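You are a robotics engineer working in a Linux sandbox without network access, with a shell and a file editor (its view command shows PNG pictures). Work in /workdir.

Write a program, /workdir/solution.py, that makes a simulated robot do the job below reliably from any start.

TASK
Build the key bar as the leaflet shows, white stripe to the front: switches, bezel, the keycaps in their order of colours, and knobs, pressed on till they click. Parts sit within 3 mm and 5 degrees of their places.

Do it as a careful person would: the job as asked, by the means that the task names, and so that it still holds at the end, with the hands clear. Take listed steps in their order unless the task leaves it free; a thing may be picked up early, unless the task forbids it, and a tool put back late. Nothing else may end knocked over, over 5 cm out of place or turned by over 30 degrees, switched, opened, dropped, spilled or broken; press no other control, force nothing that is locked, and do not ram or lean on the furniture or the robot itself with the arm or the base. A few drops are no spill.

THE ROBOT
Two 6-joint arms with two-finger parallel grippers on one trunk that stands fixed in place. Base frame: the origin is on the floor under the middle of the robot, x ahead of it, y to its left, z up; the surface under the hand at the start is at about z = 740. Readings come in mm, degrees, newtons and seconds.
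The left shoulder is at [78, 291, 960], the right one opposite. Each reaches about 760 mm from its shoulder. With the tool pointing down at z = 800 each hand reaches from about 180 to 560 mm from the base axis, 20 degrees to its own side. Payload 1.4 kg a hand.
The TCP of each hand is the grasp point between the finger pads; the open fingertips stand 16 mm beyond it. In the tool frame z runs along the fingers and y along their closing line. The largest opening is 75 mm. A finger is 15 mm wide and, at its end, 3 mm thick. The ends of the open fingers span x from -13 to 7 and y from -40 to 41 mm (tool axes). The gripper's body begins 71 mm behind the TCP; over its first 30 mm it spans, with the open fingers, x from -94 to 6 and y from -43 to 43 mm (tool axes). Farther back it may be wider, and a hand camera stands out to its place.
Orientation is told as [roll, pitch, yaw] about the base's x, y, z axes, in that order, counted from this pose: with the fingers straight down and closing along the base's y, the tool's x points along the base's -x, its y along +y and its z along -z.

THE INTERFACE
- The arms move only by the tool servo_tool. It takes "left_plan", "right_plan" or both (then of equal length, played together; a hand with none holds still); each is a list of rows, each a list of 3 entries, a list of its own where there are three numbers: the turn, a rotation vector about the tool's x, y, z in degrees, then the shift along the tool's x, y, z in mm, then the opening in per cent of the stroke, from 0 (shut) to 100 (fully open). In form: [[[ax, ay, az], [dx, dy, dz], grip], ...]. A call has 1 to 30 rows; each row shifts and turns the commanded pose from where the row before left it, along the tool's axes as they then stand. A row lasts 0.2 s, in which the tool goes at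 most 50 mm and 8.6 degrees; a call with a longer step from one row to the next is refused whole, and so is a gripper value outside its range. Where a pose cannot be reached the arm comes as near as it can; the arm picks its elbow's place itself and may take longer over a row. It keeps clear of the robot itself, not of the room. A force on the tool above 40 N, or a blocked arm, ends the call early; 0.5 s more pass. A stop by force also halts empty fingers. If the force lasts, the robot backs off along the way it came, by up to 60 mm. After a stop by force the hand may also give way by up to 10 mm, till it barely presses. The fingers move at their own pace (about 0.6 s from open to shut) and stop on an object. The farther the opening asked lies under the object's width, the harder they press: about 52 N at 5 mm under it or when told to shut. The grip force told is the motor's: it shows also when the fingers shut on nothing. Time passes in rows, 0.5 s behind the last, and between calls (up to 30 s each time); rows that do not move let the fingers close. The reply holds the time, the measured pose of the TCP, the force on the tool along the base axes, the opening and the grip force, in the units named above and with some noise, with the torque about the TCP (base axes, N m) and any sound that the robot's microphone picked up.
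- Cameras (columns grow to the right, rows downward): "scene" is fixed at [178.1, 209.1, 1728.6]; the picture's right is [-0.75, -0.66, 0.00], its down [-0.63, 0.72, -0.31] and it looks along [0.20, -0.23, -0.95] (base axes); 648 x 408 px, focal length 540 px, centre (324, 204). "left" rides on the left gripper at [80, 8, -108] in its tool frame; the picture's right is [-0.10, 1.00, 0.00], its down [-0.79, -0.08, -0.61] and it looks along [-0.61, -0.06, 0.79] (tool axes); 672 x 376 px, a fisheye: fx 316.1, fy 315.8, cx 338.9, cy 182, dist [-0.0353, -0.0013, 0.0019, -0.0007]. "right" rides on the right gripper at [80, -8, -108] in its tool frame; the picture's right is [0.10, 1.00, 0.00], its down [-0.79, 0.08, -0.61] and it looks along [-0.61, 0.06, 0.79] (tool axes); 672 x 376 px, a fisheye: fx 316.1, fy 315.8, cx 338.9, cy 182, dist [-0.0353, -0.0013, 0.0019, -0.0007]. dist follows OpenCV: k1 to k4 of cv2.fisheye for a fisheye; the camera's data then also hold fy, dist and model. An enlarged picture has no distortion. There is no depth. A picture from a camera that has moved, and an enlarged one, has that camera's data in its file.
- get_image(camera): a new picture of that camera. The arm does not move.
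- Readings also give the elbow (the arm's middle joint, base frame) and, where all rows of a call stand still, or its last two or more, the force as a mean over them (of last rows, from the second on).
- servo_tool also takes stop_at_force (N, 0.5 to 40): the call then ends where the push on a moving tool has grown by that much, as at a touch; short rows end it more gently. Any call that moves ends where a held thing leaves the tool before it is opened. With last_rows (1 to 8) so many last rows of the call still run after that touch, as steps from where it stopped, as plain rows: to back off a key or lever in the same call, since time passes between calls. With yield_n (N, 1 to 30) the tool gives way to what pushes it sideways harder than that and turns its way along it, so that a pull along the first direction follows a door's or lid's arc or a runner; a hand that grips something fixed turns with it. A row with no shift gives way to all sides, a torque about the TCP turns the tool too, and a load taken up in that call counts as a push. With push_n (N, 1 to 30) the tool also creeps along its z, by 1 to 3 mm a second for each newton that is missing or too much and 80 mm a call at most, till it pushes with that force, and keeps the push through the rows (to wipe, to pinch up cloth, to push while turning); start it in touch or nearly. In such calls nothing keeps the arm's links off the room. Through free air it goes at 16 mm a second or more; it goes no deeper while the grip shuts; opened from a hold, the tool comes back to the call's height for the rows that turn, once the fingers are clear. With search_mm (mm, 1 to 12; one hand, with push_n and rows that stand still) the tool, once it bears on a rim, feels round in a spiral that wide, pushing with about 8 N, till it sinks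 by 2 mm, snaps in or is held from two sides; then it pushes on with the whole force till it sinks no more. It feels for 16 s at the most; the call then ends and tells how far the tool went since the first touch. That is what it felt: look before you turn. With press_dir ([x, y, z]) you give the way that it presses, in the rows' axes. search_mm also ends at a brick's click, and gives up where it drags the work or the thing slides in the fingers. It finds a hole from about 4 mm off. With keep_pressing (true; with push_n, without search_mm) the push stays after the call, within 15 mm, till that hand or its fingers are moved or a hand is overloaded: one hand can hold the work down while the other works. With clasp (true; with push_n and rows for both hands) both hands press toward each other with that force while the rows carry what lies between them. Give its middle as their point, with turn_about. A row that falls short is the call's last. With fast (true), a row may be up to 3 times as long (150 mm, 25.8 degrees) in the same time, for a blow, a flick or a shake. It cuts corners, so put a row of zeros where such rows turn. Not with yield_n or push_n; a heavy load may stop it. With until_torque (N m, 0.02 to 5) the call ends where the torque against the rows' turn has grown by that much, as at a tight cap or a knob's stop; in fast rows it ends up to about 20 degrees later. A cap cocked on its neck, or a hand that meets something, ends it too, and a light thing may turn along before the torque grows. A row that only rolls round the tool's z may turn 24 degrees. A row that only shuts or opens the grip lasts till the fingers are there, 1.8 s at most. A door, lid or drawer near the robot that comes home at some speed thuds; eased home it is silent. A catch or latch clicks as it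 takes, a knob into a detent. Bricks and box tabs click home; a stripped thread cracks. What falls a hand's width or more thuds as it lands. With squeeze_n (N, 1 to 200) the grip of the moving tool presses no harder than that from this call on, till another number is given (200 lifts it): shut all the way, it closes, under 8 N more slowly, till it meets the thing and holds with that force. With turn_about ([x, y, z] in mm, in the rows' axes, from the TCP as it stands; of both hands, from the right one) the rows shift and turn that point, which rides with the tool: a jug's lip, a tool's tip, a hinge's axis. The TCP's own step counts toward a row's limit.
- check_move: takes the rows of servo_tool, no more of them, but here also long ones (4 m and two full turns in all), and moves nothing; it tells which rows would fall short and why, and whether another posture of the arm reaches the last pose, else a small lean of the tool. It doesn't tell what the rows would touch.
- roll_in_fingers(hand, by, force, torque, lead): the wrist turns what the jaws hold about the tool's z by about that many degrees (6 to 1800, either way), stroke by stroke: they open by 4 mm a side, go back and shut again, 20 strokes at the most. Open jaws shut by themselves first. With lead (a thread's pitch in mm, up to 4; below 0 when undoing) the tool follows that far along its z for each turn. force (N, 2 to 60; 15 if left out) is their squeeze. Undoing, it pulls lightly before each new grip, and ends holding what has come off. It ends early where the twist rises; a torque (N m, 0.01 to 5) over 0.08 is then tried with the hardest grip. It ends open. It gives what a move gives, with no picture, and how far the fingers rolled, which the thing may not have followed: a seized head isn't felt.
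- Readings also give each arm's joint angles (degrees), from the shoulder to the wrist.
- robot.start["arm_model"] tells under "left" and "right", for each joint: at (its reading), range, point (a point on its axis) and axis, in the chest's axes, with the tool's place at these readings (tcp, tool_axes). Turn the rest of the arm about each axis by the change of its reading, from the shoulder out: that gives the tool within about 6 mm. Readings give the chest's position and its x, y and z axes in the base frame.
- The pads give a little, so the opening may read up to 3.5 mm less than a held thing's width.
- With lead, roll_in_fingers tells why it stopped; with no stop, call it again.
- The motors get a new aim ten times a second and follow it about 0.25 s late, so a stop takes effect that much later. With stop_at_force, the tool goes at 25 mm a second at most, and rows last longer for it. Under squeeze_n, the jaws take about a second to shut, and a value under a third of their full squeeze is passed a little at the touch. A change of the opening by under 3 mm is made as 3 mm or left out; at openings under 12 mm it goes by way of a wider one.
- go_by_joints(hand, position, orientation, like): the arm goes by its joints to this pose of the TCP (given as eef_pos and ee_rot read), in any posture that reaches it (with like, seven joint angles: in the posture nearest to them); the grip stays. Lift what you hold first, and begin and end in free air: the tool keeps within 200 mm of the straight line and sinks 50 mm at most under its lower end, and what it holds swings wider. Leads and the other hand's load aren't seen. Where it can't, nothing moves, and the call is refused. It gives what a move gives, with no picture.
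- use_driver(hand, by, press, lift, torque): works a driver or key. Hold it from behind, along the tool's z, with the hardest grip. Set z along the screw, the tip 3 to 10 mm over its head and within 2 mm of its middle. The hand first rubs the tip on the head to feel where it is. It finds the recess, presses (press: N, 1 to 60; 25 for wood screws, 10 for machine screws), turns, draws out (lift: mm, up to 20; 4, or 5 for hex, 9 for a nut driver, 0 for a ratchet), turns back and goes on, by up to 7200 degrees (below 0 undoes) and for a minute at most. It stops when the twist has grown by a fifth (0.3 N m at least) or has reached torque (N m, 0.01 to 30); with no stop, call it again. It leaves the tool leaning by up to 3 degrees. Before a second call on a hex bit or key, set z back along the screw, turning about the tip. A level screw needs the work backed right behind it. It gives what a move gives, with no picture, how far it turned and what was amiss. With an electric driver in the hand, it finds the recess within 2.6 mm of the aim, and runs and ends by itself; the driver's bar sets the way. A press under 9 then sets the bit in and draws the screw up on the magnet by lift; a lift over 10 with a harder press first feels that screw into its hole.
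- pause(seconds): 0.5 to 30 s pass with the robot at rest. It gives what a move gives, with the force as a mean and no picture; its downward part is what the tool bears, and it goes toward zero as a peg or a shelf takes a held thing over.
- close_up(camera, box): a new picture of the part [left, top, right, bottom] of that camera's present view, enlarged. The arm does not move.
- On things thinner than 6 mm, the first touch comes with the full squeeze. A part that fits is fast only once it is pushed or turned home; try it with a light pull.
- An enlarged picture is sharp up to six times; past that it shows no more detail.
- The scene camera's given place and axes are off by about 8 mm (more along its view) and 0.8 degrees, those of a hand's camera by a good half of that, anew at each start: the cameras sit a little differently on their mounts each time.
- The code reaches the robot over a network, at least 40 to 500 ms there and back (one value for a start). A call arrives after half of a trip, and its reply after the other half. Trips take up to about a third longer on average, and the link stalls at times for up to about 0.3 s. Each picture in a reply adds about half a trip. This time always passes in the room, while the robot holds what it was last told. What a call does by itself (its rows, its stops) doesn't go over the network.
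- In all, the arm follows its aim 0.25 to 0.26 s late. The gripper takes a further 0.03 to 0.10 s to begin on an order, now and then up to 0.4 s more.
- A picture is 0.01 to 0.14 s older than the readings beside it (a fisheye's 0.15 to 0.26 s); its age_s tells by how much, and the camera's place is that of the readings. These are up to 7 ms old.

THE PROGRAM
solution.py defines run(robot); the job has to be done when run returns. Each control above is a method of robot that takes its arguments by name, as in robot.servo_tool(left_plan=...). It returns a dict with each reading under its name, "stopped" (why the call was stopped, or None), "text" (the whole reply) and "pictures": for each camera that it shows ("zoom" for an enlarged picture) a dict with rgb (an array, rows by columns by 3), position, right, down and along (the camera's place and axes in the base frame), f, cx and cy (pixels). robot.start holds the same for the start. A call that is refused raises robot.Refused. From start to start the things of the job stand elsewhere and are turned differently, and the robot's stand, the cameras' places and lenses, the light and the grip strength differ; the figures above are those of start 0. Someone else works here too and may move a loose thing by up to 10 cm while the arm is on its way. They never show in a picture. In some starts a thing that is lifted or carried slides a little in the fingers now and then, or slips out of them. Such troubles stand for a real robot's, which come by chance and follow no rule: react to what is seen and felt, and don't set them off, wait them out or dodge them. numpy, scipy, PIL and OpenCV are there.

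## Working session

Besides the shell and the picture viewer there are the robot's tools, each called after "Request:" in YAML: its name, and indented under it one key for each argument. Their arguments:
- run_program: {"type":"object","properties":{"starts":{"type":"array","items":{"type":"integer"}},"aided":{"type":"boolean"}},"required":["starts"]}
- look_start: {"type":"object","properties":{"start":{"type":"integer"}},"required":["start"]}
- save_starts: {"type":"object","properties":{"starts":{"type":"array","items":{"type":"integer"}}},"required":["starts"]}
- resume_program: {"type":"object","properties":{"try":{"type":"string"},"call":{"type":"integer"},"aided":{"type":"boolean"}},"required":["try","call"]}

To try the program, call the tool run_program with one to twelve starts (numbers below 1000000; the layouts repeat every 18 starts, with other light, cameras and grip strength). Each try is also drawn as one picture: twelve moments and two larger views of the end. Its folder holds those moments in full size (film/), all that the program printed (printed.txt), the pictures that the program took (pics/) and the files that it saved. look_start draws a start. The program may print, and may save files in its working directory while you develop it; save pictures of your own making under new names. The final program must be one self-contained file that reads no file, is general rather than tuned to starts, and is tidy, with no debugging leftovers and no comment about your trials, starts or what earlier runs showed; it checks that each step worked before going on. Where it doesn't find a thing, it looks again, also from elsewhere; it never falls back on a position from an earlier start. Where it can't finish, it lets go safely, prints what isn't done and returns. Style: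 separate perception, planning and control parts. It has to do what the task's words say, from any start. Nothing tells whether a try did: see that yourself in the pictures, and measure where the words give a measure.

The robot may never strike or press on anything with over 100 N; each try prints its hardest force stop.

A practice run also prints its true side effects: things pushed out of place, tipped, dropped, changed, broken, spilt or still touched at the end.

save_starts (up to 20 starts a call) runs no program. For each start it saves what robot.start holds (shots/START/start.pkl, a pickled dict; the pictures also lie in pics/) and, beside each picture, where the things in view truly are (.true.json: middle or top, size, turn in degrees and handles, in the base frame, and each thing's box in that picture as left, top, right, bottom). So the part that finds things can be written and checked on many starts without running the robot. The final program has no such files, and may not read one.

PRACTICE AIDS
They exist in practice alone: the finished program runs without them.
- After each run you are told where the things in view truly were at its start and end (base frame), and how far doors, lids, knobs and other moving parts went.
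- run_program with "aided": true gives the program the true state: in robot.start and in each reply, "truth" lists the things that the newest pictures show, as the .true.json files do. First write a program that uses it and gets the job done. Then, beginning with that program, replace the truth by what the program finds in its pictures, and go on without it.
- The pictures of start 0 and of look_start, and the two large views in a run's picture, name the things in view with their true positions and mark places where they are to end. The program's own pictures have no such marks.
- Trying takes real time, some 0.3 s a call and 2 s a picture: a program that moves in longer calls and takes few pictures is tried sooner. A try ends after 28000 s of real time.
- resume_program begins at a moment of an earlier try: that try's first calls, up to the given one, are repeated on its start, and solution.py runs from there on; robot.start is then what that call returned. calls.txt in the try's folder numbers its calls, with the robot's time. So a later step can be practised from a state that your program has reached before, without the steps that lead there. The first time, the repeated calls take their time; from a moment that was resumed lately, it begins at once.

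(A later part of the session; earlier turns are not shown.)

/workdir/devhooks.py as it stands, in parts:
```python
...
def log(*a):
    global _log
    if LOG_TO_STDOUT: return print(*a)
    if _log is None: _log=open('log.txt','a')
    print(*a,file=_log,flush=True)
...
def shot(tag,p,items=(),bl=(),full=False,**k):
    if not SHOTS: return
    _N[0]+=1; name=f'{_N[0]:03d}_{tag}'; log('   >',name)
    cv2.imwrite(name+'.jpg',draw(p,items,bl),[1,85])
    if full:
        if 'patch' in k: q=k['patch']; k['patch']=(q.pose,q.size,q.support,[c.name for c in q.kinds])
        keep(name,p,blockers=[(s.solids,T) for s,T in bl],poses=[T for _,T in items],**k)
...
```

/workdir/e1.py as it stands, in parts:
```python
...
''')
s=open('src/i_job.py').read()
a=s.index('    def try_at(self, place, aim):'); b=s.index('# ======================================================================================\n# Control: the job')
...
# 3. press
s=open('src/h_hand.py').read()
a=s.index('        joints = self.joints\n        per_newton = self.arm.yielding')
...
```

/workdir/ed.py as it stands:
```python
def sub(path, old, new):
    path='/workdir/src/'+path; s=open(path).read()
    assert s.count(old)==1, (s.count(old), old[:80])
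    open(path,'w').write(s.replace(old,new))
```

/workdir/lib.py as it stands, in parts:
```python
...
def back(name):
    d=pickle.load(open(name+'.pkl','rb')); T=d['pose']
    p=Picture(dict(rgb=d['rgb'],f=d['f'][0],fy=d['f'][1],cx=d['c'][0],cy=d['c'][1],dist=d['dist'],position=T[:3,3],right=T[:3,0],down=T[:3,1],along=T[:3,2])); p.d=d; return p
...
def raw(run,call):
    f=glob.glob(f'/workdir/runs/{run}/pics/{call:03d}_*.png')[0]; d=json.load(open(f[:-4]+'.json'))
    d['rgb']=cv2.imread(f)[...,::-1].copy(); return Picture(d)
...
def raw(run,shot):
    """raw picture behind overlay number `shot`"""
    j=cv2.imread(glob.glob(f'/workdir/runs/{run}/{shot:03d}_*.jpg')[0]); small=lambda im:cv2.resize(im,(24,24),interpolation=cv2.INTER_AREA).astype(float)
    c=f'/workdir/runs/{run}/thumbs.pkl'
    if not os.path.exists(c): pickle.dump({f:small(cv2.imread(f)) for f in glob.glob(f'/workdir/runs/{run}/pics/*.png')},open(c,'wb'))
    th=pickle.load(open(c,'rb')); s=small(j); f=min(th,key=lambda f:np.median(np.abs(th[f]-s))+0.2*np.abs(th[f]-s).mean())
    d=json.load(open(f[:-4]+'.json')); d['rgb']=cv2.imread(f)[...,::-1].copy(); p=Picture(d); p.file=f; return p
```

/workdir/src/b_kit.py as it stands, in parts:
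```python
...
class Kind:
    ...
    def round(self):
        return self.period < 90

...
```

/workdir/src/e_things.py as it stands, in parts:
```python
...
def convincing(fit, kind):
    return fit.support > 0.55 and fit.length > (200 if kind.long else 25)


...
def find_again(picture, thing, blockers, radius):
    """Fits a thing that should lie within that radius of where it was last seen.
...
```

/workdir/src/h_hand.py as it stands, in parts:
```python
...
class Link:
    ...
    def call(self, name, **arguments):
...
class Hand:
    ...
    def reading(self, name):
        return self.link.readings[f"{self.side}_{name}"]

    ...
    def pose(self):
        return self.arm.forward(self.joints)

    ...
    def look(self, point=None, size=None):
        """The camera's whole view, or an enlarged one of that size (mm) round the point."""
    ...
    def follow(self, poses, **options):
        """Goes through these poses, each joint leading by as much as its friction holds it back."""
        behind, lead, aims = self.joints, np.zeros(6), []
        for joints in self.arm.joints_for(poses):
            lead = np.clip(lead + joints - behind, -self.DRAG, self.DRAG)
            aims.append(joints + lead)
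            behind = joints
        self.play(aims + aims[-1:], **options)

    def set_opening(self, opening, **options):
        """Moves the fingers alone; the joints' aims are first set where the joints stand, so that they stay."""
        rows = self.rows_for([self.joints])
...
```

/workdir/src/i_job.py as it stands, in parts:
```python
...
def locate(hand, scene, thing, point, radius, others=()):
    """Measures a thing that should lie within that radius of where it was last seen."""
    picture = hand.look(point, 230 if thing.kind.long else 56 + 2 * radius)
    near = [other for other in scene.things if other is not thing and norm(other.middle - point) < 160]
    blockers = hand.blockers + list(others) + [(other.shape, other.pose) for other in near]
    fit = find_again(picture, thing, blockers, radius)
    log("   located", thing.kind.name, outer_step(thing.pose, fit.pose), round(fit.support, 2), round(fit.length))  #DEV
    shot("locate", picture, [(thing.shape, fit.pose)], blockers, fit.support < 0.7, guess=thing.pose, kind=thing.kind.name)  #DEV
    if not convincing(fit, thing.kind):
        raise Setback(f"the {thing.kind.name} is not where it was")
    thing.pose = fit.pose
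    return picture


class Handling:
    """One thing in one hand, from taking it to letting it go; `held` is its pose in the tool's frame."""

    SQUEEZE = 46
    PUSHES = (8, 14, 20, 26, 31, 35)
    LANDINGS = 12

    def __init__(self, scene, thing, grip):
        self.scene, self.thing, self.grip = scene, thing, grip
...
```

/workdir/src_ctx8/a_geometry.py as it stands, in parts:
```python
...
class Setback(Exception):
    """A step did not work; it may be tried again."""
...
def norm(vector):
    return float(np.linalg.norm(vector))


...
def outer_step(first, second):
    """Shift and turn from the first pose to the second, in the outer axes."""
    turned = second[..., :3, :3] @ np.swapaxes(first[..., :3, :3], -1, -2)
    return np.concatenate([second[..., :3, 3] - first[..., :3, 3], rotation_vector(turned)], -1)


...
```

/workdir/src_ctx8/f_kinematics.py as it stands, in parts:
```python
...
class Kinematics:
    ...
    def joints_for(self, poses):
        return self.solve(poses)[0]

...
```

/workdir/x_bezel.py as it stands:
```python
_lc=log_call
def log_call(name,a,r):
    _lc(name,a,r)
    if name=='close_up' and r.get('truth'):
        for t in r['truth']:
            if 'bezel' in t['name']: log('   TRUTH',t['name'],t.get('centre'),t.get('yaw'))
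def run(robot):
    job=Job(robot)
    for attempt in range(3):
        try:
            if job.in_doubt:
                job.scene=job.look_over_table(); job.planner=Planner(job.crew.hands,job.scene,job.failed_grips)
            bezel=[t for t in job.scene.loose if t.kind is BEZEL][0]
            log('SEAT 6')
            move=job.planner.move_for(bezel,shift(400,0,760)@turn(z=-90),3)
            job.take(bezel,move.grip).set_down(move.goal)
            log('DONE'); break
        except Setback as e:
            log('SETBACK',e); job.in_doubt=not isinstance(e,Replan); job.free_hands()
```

View /workdir/view/b.png

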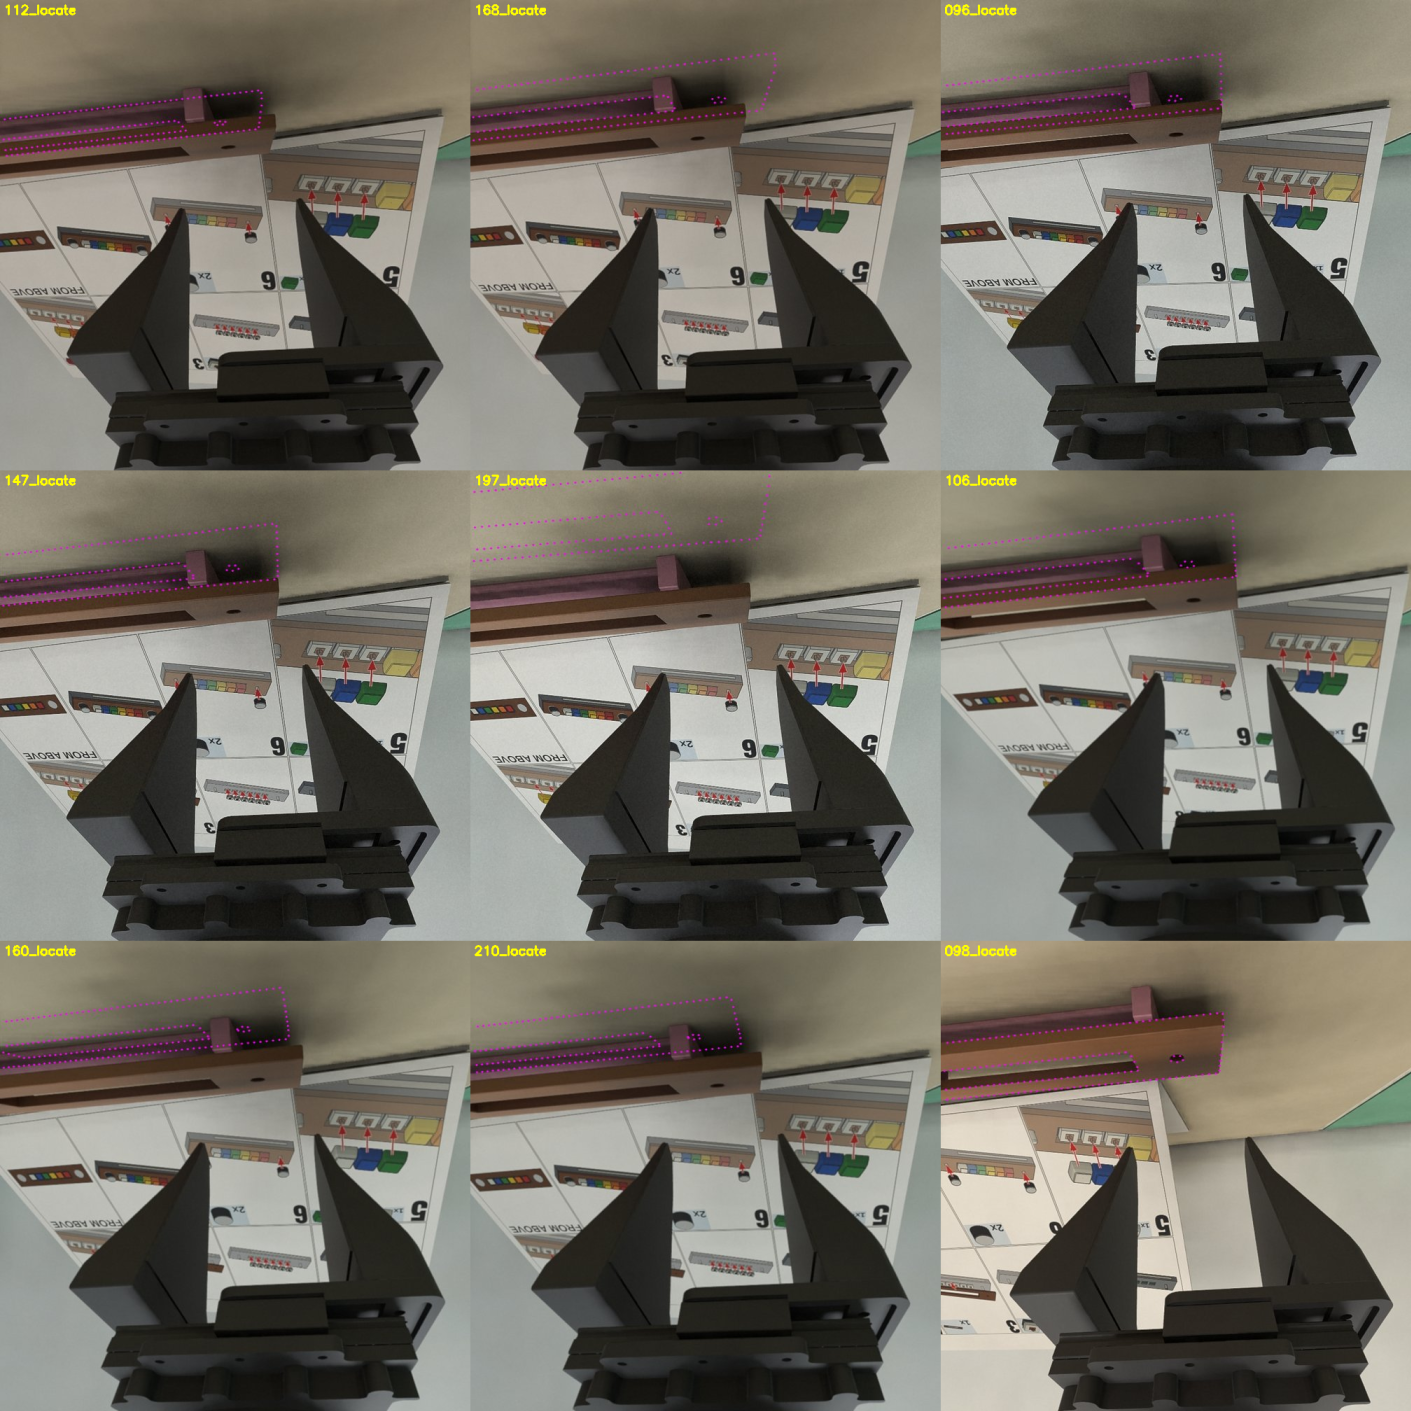

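```bash
cd /workdir && for s in 9 27 45; do grep -A3 '^TAKE bezel' runs/039_start$s/log.txt | grep -v TRUTH | cut -c1-330; grep '^calibration left\|^camera left' runs/039_start$s/log.txt; done; tail -5 runs/039_start27/calls.txt | cut -c1-600
```

```text
TAKE bezel [735.96  18.75 752.6 ] yaw -96.1 tilt 0.0 left x -80.3 tilt 57 joints [ 19.24  85.72  30.62   8.36 101.     7.16]
      108.0 l n16 [739.8  97.1 826.6] F [-6.  2. -0.] w 56.4 
   located bezel [ 15.71 -11.02   0.09  -0.92   0.49  -0.65] 0.61 356
--
TAKE bezel [737.22  18.2  752.6 ] yaw -96.3 tilt 0.0 left x -80.3 tilt 57 joints [ 19.21  86.93  28.13   9.61 100.82   7.03]
      271.8 l n16 [742.5  95.6 835.3] F [-7.  3.  1.] w 56.4 
   located bezel [-3.    6.66  6.31 -0.23 -0.24  2.05] 0.34 195
camera left [-6.71  2.05 -1.47 -0.24 -0.48 -0.07] 0.79
calibration left [-0.01  2.76 -2.93  4.05 -2.31  1.19  3.96  6.51  2.37 -0.41 -0.93] 49 [0.6  0.91 0.9  0.34 0.34 0.16]
TAKE bezel [738.01  17.66 752.6 ] yaw -95.7 tilt 0.0 left x -80.3 tilt 57 joints [ 19.34  87.51  26.69  10.66 101.45   7.4 ]
      84.5 l n16 [741.5  96.3 835.4] F [-6.  2.  1.] w 56.3 
   located bezel [-0.35 -4.14  5.39  0.18  0.36  3.  ] 0.38 218
--
TAKE bezel [737.84  19.24 752.6 ] yaw -96.2 tilt 0.0 left x -80.3 tilt 57 joints [ 19.08  87.22  27.3   10.26 100.83   6.97]
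      178.9 l n16 [742.9  97.8 833. ] F [-8.  3.  1.] w 56.2 
   located bezel [ 4.07 -5.93  1.7  -0.37 -1.34  2.53] 0.36 214
--
TAKE bezel [740.2   18.16 752.6 ] yaw -95.7 tilt 0.0 left x -80.3 tilt 57 joints [ 19.24  88.88  23.86  12.12 101.41   7.37]
      266.9 l n16 [750.9  96.  848.3] F [-5.  1.  1.] w 56.8 
   located bezel [0. 0. 0. 0. 0. 0.] 0.0 0
camera left [-1.82 -1.82 -1.41 -0.17  0.14  0.42] 0.76
calibration left [ 0.08  2.96 -3.52  4.5  -2.03  1.63  3.58  6.44  0.24 -0.5  -1.03] 46 [0.6  0.98 0.81 0.26 0.24 0.09]
TAKE bezel [736.39  11.57 752.6 ] yaw -96.1 tilt 0.0 left x -80.3 tilt 57 joints [ 19.89  88.3   25.6   11.08 101.57   7.53]
      99.0 l n15 [743.7  98.7 835.1] F [-7.  3.  0.] w 56.2 
   located bezel [-7.5  -4.06  4.07 -1.09 -0.81 -0.39] 0.47 276
--
TAKE bezel [737.81   5.93 752.6 ] yaw -96.4 tilt 0.0 left x -80.3 tilt 57 joints [ 20.29  89.13  23.87  12.   101.65   7.6 ]
      238.3 l n17 [743.9  90.  838.7] F [-7.  2. -0.] w 56.2 
   located bezel [12.98 -7.1  -1.47  0.16  1.49  2.93] 0.32 213
--
TAKE bezel [738.44  11.23 752.6 ] yaw -96.2 tilt 0.0 left x -80.3 tilt 57 joints [ 19.84  89.14  23.87  11.96 101.48   7.46]
      328.6 l n16 [744.9  93.3 835.4] F [-6.  2.  1.] w 55.9 
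   located bezel [ 11.91 -15.71  -0.68  -0.08   1.11   2.28] 0.35 210
camera left [ 0.77 -8.82 -4.41 -0.4  -0.07  0.33] 0.75
calibration left [ 0.49  3.55 -4.01  4.58 -2.2   1.41  4.3   6.56  1.87 -0.49 -1.12] 46 [0.81 1.83 1.21 0.46 0.56 0.19]
204 263.1 s servo_tool
205 266.9 s servo_tool
206 267.0 s close_up
207 268.3 s servo_tool
208 269.5 s servo_tool
```

```bash
cd /workdir && cat > t38.py <<'EOF'
exec(open('lib.py').read())
for run,shots in (('039_start27',(96,147,197)),('039_start9',(112,168)),('038_start9',(396,397,398,399)),('039_start12',(98,))):
    for n in shots:
        p=raw(run,n); line=None
        for l in open(f'runs/{run}/log.txt'):
            if l.startswith('      ') and ' l n' in l: line=l.strip()[:70]
            if f'> {n:03d}_' in l: break
        f=glob.glob(f'runs/{run}/{n:03d}_locate.pkl')
        print(run,n,p.file[-20:],'given eye',p.eye,'along',p.pose[:3,2],'| mine',back(f[0][:-4]).eye if f else '', '|',line)
EOF
python3 t38.py; ls runs/039_start27/pics | tail -4; cat runs/039_start27/pics/206*.json | head -c 1500; sed -n '/tilt 57/,+3p' runs/039_start27/log.txt | tail -6 | cut -c1-400
```

```text
039_start27 96 27/pics/104_zoom.png given eye [609.6 116.5 819. ] along [ 0.98 -0.14  0.14] | mine [605.75 120.09 812.49] | 84.5 l n16 [741.5  96.3 835.4] F [-6.  2.  1.] w 56.3
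039_start27 147 27/pics/174_zoom.png given eye [610.9 118.7 816.5] along [ 0.98 -0.15  0.15] | mine [607.24 122.61 810.06] | 178.9 l n16 [742.9  97.8 833. ] F [-8.  3.  1.] w 56.2
039_start27 197 27/pics/236_zoom.png given eye [617.  116.  820.5] along [ 0.98 -0.14  0.17] | mine [615.37 119.21 819.91] | 266.9 l n16 [750.9  96.  848.3] F [-5.  1.  1.] w 56.8
039_start9 112 t9/pics/115_zoom.png given eye [608.9 115.8 812.1] along [ 0.98 -0.14  0.13] | mine [602.19 118.75 804.2 ] | 108.0 l n16 [739.8  97.1 826.6] F [-6.  2. -0.] w 56.4
039_start9 168 t9/pics/188_zoom.png given eye [611.6 114.5 818.4] along [ 0.98 -0.14  0.15] | mine [605.05 117.02 810.91] | 271.8 l n16 [742.5  95.6 835.3] F [-7.  3.  1.] w 56.4
038_start9 396 t9/pics/605_zoom.png given eye [605.5 116.8 789.8] along [ 0.98 -0.15  0.13] | mine [598.95 117.99 782.9 ] | 1095.4 l n16 [736.5  97.3 804.5] F [-2.  2.  0.] w 55.9
038_start9 397 t9/pics/607_zoom.png given eye [602.6  98.6 763.9] along [ 0.99 -0.04  0.13] | mine  | 1098.9 l n10 [737.3  94.7 784.3] F [ 6. -2. -1.] w 55.9
038_start9 398 t9/pics/609_zoom.png given eye [597.1 101.6 771.7] along [ 0.99 -0.05  0.15] | mine  | 1102.0 l n10 [729.2  95.6 789.7] F [-2.  0.  1.] w 55.9
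038_start9 399 t9/pics/611_zoom.png given eye [577.8  89.4 765.5] along [0.99 0.04 0.14] | mine  | 1105.1 l n10 [710.1  95.6 782.4] F [-0. -0.  1.] w 55.9
039_start12 98 12/pics/102_zoom.png given eye [544.8 133.1 831.5] along [ 0.99 -0.13 -0.01] | mine  | 81.0 l n15 [677.8 114.9 827.6] F [ 0. -0.  1.] w 56.6
233_right.json
233_right.png
236_zoom.json
236_zoom.png
{"position": [297.5, 282.7, 1098.3], "right": [-0.5342, 0.845, 0.0256], "down": [0.6418, 0.3857, 0.6629], "along": [0.5502, 0.3705, -0.7483], "f": 316.1, "cx": 338.9, "cy": 182.0, "fy": 315.8, "dist": [-0.0353, -0.0013, 0.0019, -0.0007], "model": "fisheye", "age_s": 0.206}   TRUTH wooden bezel [737.0, 25.0, 756.0] -96.0
   located bezel [ 4.07 -5.93  1.7  -0.37 -1.34  2.53] 0.36 214
TAKE bezel [740.2   18.16 752.6 ] yaw -95.7 tilt 0.0 left x -80.3 tilt 57 joints [ 19.24  88.88  23.86  12.12 101.41   7.37]
      266.9 l n16 [750.9  96.  848.3] F [-5.  1.  1.] w 56.8 
   TRUTH wooden bezel [737.0, 25.0, 756.0] -96.0
   located bezel [0. 0. 0. 0. 0. 0.] 0.0 0
```

```bash
cd /workdir && cat > e3.py <<'EOF'
from ed import sub
sub('h_hand.py','''        """Goes through these poses, each joint leading by as much as its friction holds it back."""
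        behind, lead, aims = self.joints, np.zeros(6), []
        for joints in self.arm.joints_for(poses):
            lead = np.clip(lead + joints - behind, -self.DRAG, self.DRAG)
            aims.append(joints + lead)
            behind = joints
''','''        """Goes through these poses, each joint leading by as much as its friction holds it back.
        Where the elbow is nearly straight it has to turn a lot, and is given more time."""
        way, lead, aims = [self.joints], np.zeros(6), []
        for joints in self.arm.joints_for(poses):
            pace = np.interp(joints[2], (30, 60), (4, 12))
            way += list(np.linspace(way[-1], joints, int(abs(joints - way[-1])[2] / pace) + 2)[1:])
        for behind, joints in zip(way, way[1:]):
            lead = np.clip(lead + joints - behind, -self.DRAG, self.DRAG)
            aims.append(joints + lead)
''')
s=open('src/i_job.py').read()
a=s.index('    picture = hand.look(point, 230 if thing.kind.long'); b=s.index('class Handling:')
s=s[:a]+'''    near = [other for other in scene.things if other is not thing and norm(other.middle - point) < 160]
    for _ in range(2):
        picture = hand.look(point, 230 if thing.kind.long else 56 + 2 * radius)
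        blockers = hand.blockers + list(others) + [(other.shape, other.pose) for other in near]
        fit = find_again(picture, thing, blockers, radius)
        log("   located", thing.kind.name, outer_step(thing.pose, fit.pose), round(fit.support, 2), round(fit.length))  #DEV
        shot("locate", picture, [(thing.shape, fit.pose)], blockers, fit.support < 0.7, guess=thing.pose, kind=thing.kind.name)  #DEV
        if convincing(fit, thing.kind):
            thing.pose = fit.pose
            return picture
        hand.link.call("pause", seconds=0.5)
        radius += 6
    raise Setback(f"the {thing.kind.name} is not where it was")


'''+s[b:]
open('src/i_job.py','w').write(s)
sub('i_job.py','''"""Measures a thing that should lie within that radius of where it was last seen."""
    near''','''"""Measures a thing that should lie within that radius of where it was last seen, and gives the picture.
    If it is not found, the arm comes to rest and looks again, a little wider."""
    near''')
EOF
python3 e3.py && cat >> x_bezel.py <<'EOF'
_loc=Handling.locate
def _locate(self,radius):
    a=self.hand.read_pose; self.hand.link.call('pause',seconds=0.5); log('   settle',outer_step(a,self.hand.read_pose),self.hand.reading('joint angles'),self.hand.read_joints)
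    return _loc(self,radius)
Handling.locate=_locate
EOF
python3 build.py x_bezel.py
```

```text
2448 lines
```

Request:
run_program:
  starts: [9,27,45]
  aided: true

```text
start 9: the program ran to its end; ended at 281 s after 166 calls; force stops 0; side effects: none; picture: runs/040_start9/film.png
truly, at the start (base frame, mm): key bar case middle [688.0, -256.0, 758.0], turned 92.0 degrees; wooden bezel middle [737.0, 25.0, 756.0], turned -96.0 degrees; key switch middle [496.0, 60.0, 755.0], turned -82.0 degrees; key switch middle [501.0, 24.0, 755.0], turned -82.0 degrees; key switch middle [473.0, -6.0, 748.0], turned 79.0 degrees; key switch middle [533.0, 65.0, 755.0], turned -82.0 degrees; key switch middle [538.0, 30.0, 755.0], turned -82.0 degrees; key switch middle [543.0, -6.0, 755.0], turned -82.0 degrees; red keycap middle [379.0, -248.0, 746.0], turned -87.0 degrees; orange keycap middle [445.0, -280.0, 746.0], turned -118.0 degrees; yellow keycap middle [482.0, -112.0, 746.0], turned -80.0 degrees; green keycap middle [519.0, -204.0, 746.0], turned 99.0 degrees; blue keycap middle [415.0, -88.0, 746.0], turned -75.0 degrees; white keycap middle [453.0, -217.0, 746.0], turned -67.0 degrees; black volume knob middle [582.0, -230.0, 748.0], turned -125.0 degrees; black volume knob middle [582.0, -294.0, 748.0], turned -63.0 degrees
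truly, at the end (base frame, mm): key bar case middle [688.0, -256.0, 758.0], turned 92.0 degrees; wooden bezel middle [737.0, 25.0, 756.0], turned -96.0 degrees; key switch middle [496.0, 60.0, 755.0], turned -82.0 degrees; key switch middle [501.0, 24.0, 755.0], turned -82.0 degrees; key switch middle [473.0, -6.0, 748.0], turned 79.0 degrees; key switch middle [533.0, 65.0, 755.0], turned -82.0 degrees; key switch middle [538.0, 30.0, 755.0], turned -82.0 degrees; key switch middle [543.0, -6.0, 755.0], turned -82.0 degrees; red keycap middle [379.0, -248.0, 746.0], turned -87.0 degrees; orange keycap middle [445.0, -280.0, 746.0], turned -118.0 degrees; yellow keycap middle [482.0, -112.0, 746.0], turned -80.0 degrees; green keycap middle [519.0, -204.0, 746.0], turned 99.0 degrees; blue keycap middle [415.0, -88.0, 746.0], turned -75.0 degrees; white keycap middle [453.0, -217.0, 746.0], turned -67.0 degrees; black volume knob middle [582.0, -230.0, 748.0], turned -125.0 degrees; black volume knob middle [582.0, -294.0, 748.0], turned -63.0 degrees

start 27: the program ran to its end; ended at 255 s after 201 calls; force stops 0; side effects: none; picture: runs/040_start27/film.png
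truly, at the start (base frame, mm): key bar case middle [688.0, -256.0, 758.0], turned 92.0 degrees; wooden bezel middle [737.0, 25.0, 756.0], turned -96.0 degrees; key switch middle [496.0, 60.0, 755.0], turned -82.0 degrees; key switch middle [501.0, 24.0, 755.0], turned -82.0 degrees; key switch middle [473.0, -6.0, 748.0], turned 79.0 degrees; key switch middle [533.0, 65.0, 755.0], turned -82.0 degrees; key switch middle [538.0, 30.0, 755.0], turned -82.0 degrees; key switch middle [543.0, -6.0, 755.0], turned -82.0 degrees; red keycap middle [379.0, -248.0, 746.0], turned -87.0 degrees; orange keycap middle [445.0, -280.0, 746.0], turned -118.0 degrees; yellow keycap middle [482.0, -112.0, 746.0], turned -80.0 degrees; green keycap middle [519.0, -204.0, 746.0], turned 99.0 degrees; blue keycap middle [415.0, -88.0, 746.0], turned -75.0 degrees; white keycap middle [453.0, -217.0, 746.0], turned -67.0 degrees; black volume knob middle [582.0, -230.0, 748.0], turned -125.0 degrees; black volume knob middle [582.0, -294.0, 748.0], turned -63.0 degrees
truly, at the end (base frame, mm): key bar case middle [688.0, -256.0, 758.0], turned 92.0 degrees; wooden bezel middle [496.0, 147.0, 743.0], turned -163.0 degrees; key switch middle [496.0, 60.0, 755.0], turned -82.0 degrees; key switch middle [501.0, 24.0, 755.0], turned -82.0 degrees; key switch middle [473.0, -6.0, 748.0], turned 79.0 degrees; key switch middle [533.0, 65.0, 755.0], turned -82.0 degrees; key switch middle [538.0, 30.0, 755.0], turned -82.0 degrees; key switch middle [543.0, -6.0, 755.0], turned -82.0 degrees; red keycap middle [379.0, -248.0, 746.0], turned -87.0 degrees; orange keycap middle [445.0, -280.0, 746.0], turned -118.0 degrees; yellow keycap middle [482.0, -112.0, 746.0], turned -80.0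 degrees; green keycap middle [519.0, -204.0, 746.0], turned 99.0 degrees; blue keycap middle [415.0, -88.0, 746.0], turned -75.0 degrees; white keycap middle [453.0, -217.0, 746.0], turned -67.0 degrees; black volume knob middle [582.0, -230.0, 748.0], turned -125.0 degrees; black volume knob middle [582.0, -294.0, 748.0], turned -63.0 degrees

start 45: the program ran to its end; ended at 148 s after 138 calls; force stops 0; side effects: none; picture: runs/040_start45/film.png
truly, at the start (base frame, mm): key bar case middle [688.0, -256.0, 758.0], turned 92.0 degrees; wooden bezel middle [737.0, 25.0, 756.0], turned -96.0 degrees; key switch middle [496.0, 60.0, 755.0], turned -82.0 degrees; key switch middle [501.0, 24.0, 755.0], turned -82.0 degrees; key switch middle [473.0, -6.0, 748.0], turned 79.0 degrees; key switch middle [533.0, 65.0, 755.0], turned -82.0 degrees; key switch middle [538.0, 30.0, 755.0], turned -82.0 degrees; key switch middle [543.0, -6.0, 755.0], turned -82.0 degrees; red keycap middle [379.0, -248.0, 746.0], turned -87.0 degrees; orange keycap middle [445.0, -280.0, 746.0], turned -118.0 degrees; yellow keycap middle [482.0, -112.0, 746.0], turned -80.0 degrees; green keycap middle [519.0, -204.0, 746.0], turned 99.0 degrees; blue keycap middle [415.0, -88.0, 746.0], turned -75.0 degrees; white keycap middle [453.0, -217.0, 746.0], turned -67.0 degrees; black volume knob middle [582.0, -230.0, 748.0], turned -125.0 degrees; black volume knob middle [582.0, -294.0, 748.0], turned -63.0 degrees
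truly, at the end (base frame, mm): key bar case middle [688.0, -256.0, 758.0], turned 92.0 degrees; wooden bezel middle [493.0, 133.0, 743.0], turned -165.0 degrees; key switch middle [496.0, 60.0, 755.0], turned -82.0 degrees; key switch middle [501.0, 24.0, 755.0], turned -82.0 degrees; key switch middle [473.0, -6.0, 748.0], turned 79.0 degrees; key switch middle [533.0, 65.0, 755.0], turned -82.0 degrees; key switch middle [538.0, 30.0, 755.0], turned -82.0 degrees; key switch middle [543.0, -6.0, 755.0], turned -82.0 degrees; red keycap middle [379.0, -248.0, 746.0], turned -87.0 degrees; orange keycap middle [445.0, -280.0, 746.0], turned -118.0 degrees; yellow keycap middle [482.0, -112.0, 746.0], turned -80.0 degrees; green keycap middle [519.0, -204.0, 746.0], turned 99.0 degrees; blue keycap middle [415.0, -88.0, 746.0], turned -75.0 degrees; white keycap middle [453.0, -217.0, 746.0], turned -67.0 degrees; black volume knob middle [582.0, -230.0, 748.0], turned -125.0 degrees; black volume knob middle [582.0, -294.0, 748.0], turned -63.0 degrees
```

```bash
cd /workdir && for s in 9 27 45; do echo == $s; sed -n '/^SEAT 6/,$p' runs/040_start$s/log.txt | grep -v '   seen\|   bottom\|stripe \|^THING\|edge \|_view\|_seen\|TRUTH\| r n[0-9]\|w 0\.\|w -0\.' | sed 's/  */ /g; s/\[ /[/g' | cut -c1-190 | head -44; done
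```

```text
== 9
SEAT 6
TAKE bezel [738.68 18.32 752.6 ] yaw -95.6 tilt 0.0 left x -80.3 tilt 57 joints [19.36 87.88 25.69 11.19 101.61 7.52]
 115.0 l n22 [742.6 98.5 825.7] F [4. -1. -1.] w 56.4 
 settle [-0.1 0.2 -0.3 0.01 0.1 -0. ] [19.3, 79.5, 0.0, 29.6, 12.1, 103.9, 6.1] [19.3 79.59 29.29 12.27 103.95 6.14]
 located bezel [9.87 -4.02 -0. -0.51 -0.16 -0.36] 0.62 376
 > 113_locate
SETBACK the bezel cannot be taken as planned
 117.7 l n2 [739.9 100.9 816.2] F [3. -1. -0.] w 56.4 
 119.0 l n3 [737.5 102.3 839.6] F [2. -0. -1.] w 56.4 
SEAT 6
SETBACK no way was found to move the bezel
SEAT 6
TAKE bezel [737.98 19.18 752.6 ] yaw -96.1 tilt 0.0 left x -80.3 tilt 57 joints [19.18 87.35 26.8 10.53 101.03 7.13]
 276.5 l n22 [741.5 100. 824.5] F [-2. 1. 0.] w 56.4 
 settle [0. -0.1 0. 0. 0. 0. ] [19.1, 78.9, 0.0, 30.8, 11.7, 103.3, 6.1] [19.1 78.93 30.63 11.83 103.35 6.07]
 located bezel [10.02 -4.97 0.07 -0.54 -0.21 0.07] 0.64 388
 > 171_locate
SETBACK the bezel cannot be taken as planned
 279.2 l n2 [741.2 100.7 822. ] F [2. -1. 0.] w 56.4 
 280.5 l n3 [740.2 101.7 858.6] F [-2. 1. -0.] w 56.4 
== 27
SEAT 6
TAKE bezel [737.5 19.62 752.6 ] yaw -95.6 tilt 0.0 left x -80.3 tilt 57 joints [19.23 86.02 29.47 9.25 101.34 7.66]
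 86.5 l n21 [738.3 98.9 824.2] F [-0. 1. -1.] w 56.3 
 settle [0. -0.1 0. 0. 0. 0. ] [19.3, 77.4, 0.0, 33.8, 10.3, 103.7, 6.5] [19.3 77.37 33.76 10.41 103.64 6.46]
 located bezel [9.6 -3.66 0.68 -0.31 -0.12 -0.57] 0.61 391
 > 098_locate
 90.9 l n10 [747.5 95.5 788.7] F [-5. 2. 1.] w 56.3 
 trim [-4.39 0.5 10.99] [2.2 -0.25 -2.5 ]
 settle [0.1 0. 0.5 -0.01 -0.1 -0. ] [19.3, 85.8, 0.0, 25.8, 8.3, 103.6, 5.9] [19.33 85.71 25.96 8.2 103.62 5.87]
 located bezel [-6.87 0.48 1.02 0.19 1.87 1.58] 0.77 451
 > 099_locate
 pick miss [5.03 1.15 10.23 -0.18 -1.03 -1.12]
 94.9 l n10 [747.1 93.1 789.1] F [-4. 1. 1.] w 56.3 
 trim [4.95 0.16 10.4 ] [-0.28 -0.33 -5. ]
 settle [0.1 0. 0.2 -0.01 -0.1 0. ] [19.7, 86.0, 0.0, 25.6, 8.1, 104.9, 7.1] [19.73 85.85 25.88 7.93 104.82 7.09]
 located bezel [-7.88 -0.19 0.44 0.14 0.31 1.06] 0.92 473
 > 100_locate
 pick miss [14.14 -0.98 9.83 -0.63 -1.36 -0.92]
 98.8 l n10 [736.1 93.6 778.4] F [7. -2. -1.] w 56.3 
 trim [4.83 0.35 -0.86] [-2.7 -0.5 -4.57]
 settle [-0.1 0.1 -0.7 0. 0. 0. ] [20.2, 80.7, 0.0, 39.0, 0.2, 105.8, 8.0] [20.16 80.79 38.88 0.25 105.8 8.03]
 located bezel [-1.45 0.73 1.05 -0.17 0.64 -2.22] 0.9 225
 > 101_locate
 pick miss [2.76 -1.61 -2.93 -0.86 -1.22 2.21]
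 102.8 l n10 [732.8 93.5 786.9] F [4. -1. 0.] w 56.3 
 trim [0.28 -1.98 6.56] [-2.84 0.49 -7.07]
 settle [0. 0.9 -0.9 0.06 0.09 0.09] [19.9, 78.3, 0.0, 41.7, 0.5, 103.9, 6.4] [19.87 78.3 41.55 0.6 103.99 6.39]
 located bezel [-4.68 3.6 0.45 -0.57 0.35 3.6 ] 0.47 127
 > 102_locate
 located bezel [-26.61 1.55 0.73 -0.6 0.55 -7.24] 0.8 172
 > 103_locate
SETBACK the bezel is not where it was
 107.6 l n2 [732.6 93.3 786.5] F [0. 0. -1.] w 56.3 
 108.8 l n3 [730.4 94.4 815.8] F [7. -2. -1.] w 56.3 
SEAT 6
TAKE bezel [734.87 15.72 752.6 ] yaw -95.0 tilt 0.0 left x -80.3 tilt 57 joints [19.8 84.88 31.8 8.19 102.25 8.3 ]
 206.7 l n21 [738.6 94.2 833.9] F [2. -1. 0.] w 56.2 
 settle [-0.2 -0.1 -0.7 0. 0. 0. ] [19.8, 76.1, 0.0, 35.2, 9.2, 104.3, 7.3] [19.77 76.03 35.26 9.14 104.35 7.32]
 located bezel [-4.16 1.29 3.92 -0.17 -0.53 0.51] 0.75 435
 > 154_locate
 210.7 l n10 [729.6 98.2 782.3] F [-2. 1. 1.] w 56.2 
 trim [-2.05 1.98 1.17] [-1.82 -0.5 -7.65]
 settle [0. -0.2 -0.2 0. 0. 0. ] [19.7, 77.4, 0.0, 44.1, -0.6, 104.3, 7.4] [19.7 77.35 44.18 -0.68 104.32 7.43]
 located bezel [-7.49 1.97 -0.43 -0.23 0.19 1.09] 0.95 524
== 45
SEAT 6
TAKE bezel [738.73 10.82 752.6 ] yaw -96.1 tilt 0.0 left x -80.3 tilt 57 joints [19.88 89.11 23.87 11.93 101.64 7.44]
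 103.0 l n20 [742.1 97.8 823.7] F [-5. 3. 0.] w 56.2 
 settle [0.7 -0.1 1.5 -0.08 -0.19 0.01] [19.3, 79.8, 0.0, 29.0, 12.3, 103.7, 5.9] [19.32 80.09 28.31 12.7 103.73 5.93]
 located bezel [-7.4 -2.79 3.04 -0.56 -0.34 0.13] 0.7 426
 > 107_locate
 107.1 l n10 [737.8 94.5 783.3] F [-3. 2. 1.] w 56.2 
 trim [0.6 0.86 1.5 ] [-0.3 -0.43 -0.75]
 settle [0.2 0.2 0.4 -0.06 -0.09 -0.09] [19.7, 81.6, 0.0, 34.9, 4.4, 103.8, 6.0] [19.69 81.61 34.89 4.41 103.8 5.98]
 located bezel [1.63 0.43 -0.34 -0.17 -0.81 -1.84] 0.67 354
 > 108_locate
 pick miss [-3.1 0.48 2.27 0.02 0.06 1.47]
 111.1 l n10 [742.5 93.6 786.2] F [-4. 1. 0.] w 56.2 
 trim [0.96 -0.18 4.82] [-0.78 -0.34 -3.16]
 settle [0.1 0. 0.3 -0.02 -0.1 -0. ] [19.4, 83.1, 0.0, 31.6, 5.6, 102.6, 5.0] [19.43 83.1 31.61 5.52 102.62 5.04]
 located bezel [-8.92 3.62 -0.08 0.09 1.09 2.07] 0.9 508
 > 109_locate
 pick miss [12.81 -4.19 5.1 -0.04 -0.46 -1.84]
 115.1 l n10 [730.1 98.7 786. ] F [2. 0. 0.] w 56.2 
 trim [2.48 1.08 4.67] [-2.02 -0.88 -5.5 ]
 settle [-0.1 0. -0.2 0. 0. 0. ] [19.7, 76.7, 0.0, 44.9, -1.2, 104.5, 6.5] [19.74 76.81 44.75 -1.14 104.54 6.52]
 located bezel [2.49 -2.99 -0.23 -0.03 -0.87 -2.67] 0.7 395
 > 110_locate
 pick miss [-3.73 3.36 4.58 -0.22 -0.5 2.92]
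 119.0 l n10 [733.4 95.4 780.6] F [-0. -0. 2.] w 56.2 
 trim [-1.27 -0.05 -0.55] [-1.39 -0.86 -5.22]
 settle [0. 0. -0.2 0. 0. 0. ] [19.5, 78.9, 0.0, 41.3, 0.3, 102.2, 4.7] [19.47 79.09 41.03 0.46 102.21 4.76]
 located bezel [-3.93 2.44 0.03 0.03 0.84 2.5 ] 0.9 454
 > 111_locate
 pick miss [6.2 -2.28 -0.8 0.09 -0.08 -2.2 ]
 123.0 l n10 [726.6 98.3 782.3] F [-1. 0. 0.] w 56.2 
 trim [0.68 0.5 1.14] [-1.73 -1.11 -5.79]
 settle [0.1 0. 0.1 0. 0. 0. ] [19.8, 75.9, 0.0, 47.5, -3.2, 104.2, 6.3] [19.81 75.94 47.45 -3.12 104.27 6.32]
 located bezel [-5.42 -0.52 0.17 0.05 0.17 2.31] 0.91 514
 > 112_locate
 pick miss [9.46 0.88 0.92 -0.23 -0.61 -2.29]
 127.0 l n10 [715.2 98.2 782.2] F [-4. 1. 1.] w 56.2 
 trim [-1.12 0.27 0.85] [-1.18 -1.24 -6.21]
 settle [0.1 0. 0.1 -0.01 -0.1 0.1 ] [20.6, 72.9, 0.0, 53.4, -5.4, 106.8, 8.3] [20.63 72.96 53.38 -5.42 106.85 8.31]
 located bezel [-6.41 0.75 -0.15 -0.06 0.24 3.27] 0.9 523
 > 113_locate
 pick miss [10.11 0.18 1.01 -0.3 -0.38 -3.15]
 130.9 l n10 [705.5 97.7 781.6] F [4. -1. -0.] w 56.2 
 trim [1.25 0. 0.44] [-1.8 -1.24 -6.43]
```

```bash
cd /workdir && for s in 27 45; do echo == $s; sed -n '/^SEAT 6/,$p' runs/040_start$s/log.txt | grep 'TRUTH\|located\|pick miss\|^TAKE\|held\|SETB\|set down' | uniq | sed 's/  */ /g; s/\[ /[/g' | cut -c1-100 | tail -42; done
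```

```text
== 27
SETBACK the bezel is not where it was
 TRUTH wooden bezel [735.0, 25.0, 756.0] -95.0
TAKE bezel [734.87 15.72 752.6 ] yaw -95.0 tilt 0.0 left x -80.3 tilt 57 joints [19.8 84.88 31.8 8.1
 TRUTH wooden bezel [735.0, 25.0, 756.0] -95.0
 located bezel [-4.16 1.29 3.92 -0.17 -0.53 0.51] 0.75 435
 TRUTH wooden bezel [735.0, 25.0, 756.0] -95.0
 located bezel [-7.49 1.97 -0.43 -0.23 0.19 1.09] 0.95 524
 pick miss [7.6 0.51 1.36 -0.79 -0.13 -1.19]
 TRUTH wooden bezel [729.0, 27.0, 756.0] -91.0
 located bezel [-6.82 1.25 0.23 -0.04 -0.41 2.79] 0.93 504
 pick miss [10.07 -0.53 -0.25 0.19 -0.13 -3.16]
 TRUTH wooden bezel [721.0, 30.0, 756.0] -86.0
 located bezel [-6.85 2.73 0.35 -0.07 -0.35 3.59] 0.94 510
 pick miss [13.76 -2.11 -0.17 -0.24 -0.49 -3.55]
 TRUTH wooden bezel [715.0, 33.0, 756.0] -82.0
 located bezel [-6.67 1.68 -0.13 0.03 0.09 3.88] 0.95 511
 pick miss [12.51 -1.55 0.35 -0.4 -0.61 -3.67]
 TRUTH wooden bezel [711.0, 35.0, 756.0] -80.0
 located bezel [-0.2 0.88 0.4 -0.49 0.11 -0.3 ] 0.63 333
 pick miss [-1.75 1.12 -1.85 -0.26 -0.11 0.37]
 TRUTH wooden bezel [711.0, 35.0, 756.0] -80.0
 located bezel [-0.1 0.41 0.34 -0.41 -0.14 -0.19] 0.61 268
 pick miss [-0.79 0.59 -3.38 -0.28 -0.01 0.55]
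 TRUTH wooden bezel [711.0, 35.0, 756.0] -80.0
 located bezel [-5.04 -0.51 -0.67 0.7 0.89 1.35] 0.96 491
 pick miss [5.94 1.57 1.12 -0.32 -0.12 -0.87]
 TRUTH wooden bezel [704.0, 36.0, 774.0] -82.0
 held [0.01 -0.04 0.24 0. 0.25 0.26] 0.95 462 
 > 162_held
 TRUTH wooden bezel [498.0, 147.0, 775.0] -164.0
 held [0.02 -0.02 0.25 0.13 0.27 0.11] 0.8 393 
 > 163_held
 TRUTH wooden bezel [498.0, 147.0, 750.0] -164.0
 held [0.02 -0. -0.3 -0.44 0.18 -0.13] 0.74 382 
 > 164_held
 set down [1.69 0.85 4.4 0.53 -0.35 -0.8 ] 1.9
 TRUTH wooden bezel [496.0, 146.0, 749.0] -163.0
 held [0.02 0.02 -0.3 -0.74 -0.11 0.22] 0.91 464 
 > 165_held
 set down [0.87 0.35 2.5 0.52 -0.09 0.6 ] 2.7
 TRUTH wooden bezel [496.0, 147.0, 743.0] -163.0
 located bezel [2.77 -8.36 3.56 -0.32 -0.04 1. ] 0.98 646
== 45
TAKE bezel [738.73 10.82 752.6 ] yaw -96.1 tilt 0.0 left x -80.3 tilt 57 joints [19.88 89.11 23.87 1
 TRUTH wooden bezel [737.0, 25.0, 756.0] -96.0
 located bezel [-7.4 -2.79 3.04 -0.56 -0.34 0.13] 0.7 426
 TRUTH wooden bezel [737.0, 25.0, 756.0] -96.0
 located bezel [1.63 0.43 -0.34 -0.17 -0.81 -1.84] 0.67 354
 pick miss [-3.1 0.48 2.27 0.02 0.06 1.47]
 TRUTH wooden bezel [737.0, 25.0, 756.0] -96.0
 located bezel [-8.92 3.62 -0.08 0.09 1.09 2.07] 0.9 508
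 pick miss [12.81 -4.19 5.1 -0.04 -0.46 -1.84]
 TRUTH wooden bezel [736.0, 25.0, 756.0] -95.0
 located bezel [2.49 -2.99 -0.23 -0.03 -0.87 -2.67] 0.7 395
 pick miss [-3.73 3.36 4.58 -0.22 -0.5 2.92]
 TRUTH wooden bezel [735.0, 24.0, 756.0] -95.0
 located bezel [-3.93 2.44 0.03 0.03 0.84 2.5 ] 0.9 454
 pick miss [6.2 -2.28 -0.8 0.09 -0.08 -2.2 ]
 TRUTH wooden bezel [731.0, 26.0, 756.0] -93.0
 located bezel [-5.42 -0.52 0.17 0.05 0.17 2.31] 0.91 514
 pick miss [9.46 0.88 0.92 -0.23 -0.61 -2.29]
 TRUTH wooden bezel [726.0, 27.0, 756.0] -89.0
 located bezel [-6.41 0.75 -0.15 -0.06 0.24 3.27] 0.9 523
 pick miss [10.11 0.18 1.01 -0.3 -0.38 -3.15]
 TRUTH wooden bezel [723.0, 28.0, 756.0] -87.0
 located bezel [-1.83 0.47 0.13 0.04 -0.48 1.8 ] 0.92 468
 pick miss [5.21 -0.28 -0.41 -0.2 -0.47 -1.7 ]
 TRUTH wooden bezel [716.0, 29.0, 773.0] -90.0
 held [0.11 0.03 -0.12 0.1 0.19 0.1 ] 0.95 405 
 > 115_held
 TRUTH wooden bezel [494.0, 132.0, 777.0] -165.0
 held [0.04 0.02 -0.21 -0.03 0.21 -0.02] 0.81 346 
 > 116_held
 TRUTH wooden bezel [493.0, 132.0, 749.0] -165.0
 held [0.06 -0.04 0.11 1.86 -0.27 0.48] 0.67 339 
 > 117_held
 set down [-0.68 0.16 2.31 -1.87 -0.54 0.18] 1.8
 TRUTH wooden bezel [493.0, 133.0, 743.0] -165.0
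 located bezel [1.8 -7.26 2.65 -0.32 0.21 -0.45] 0.98 654
```

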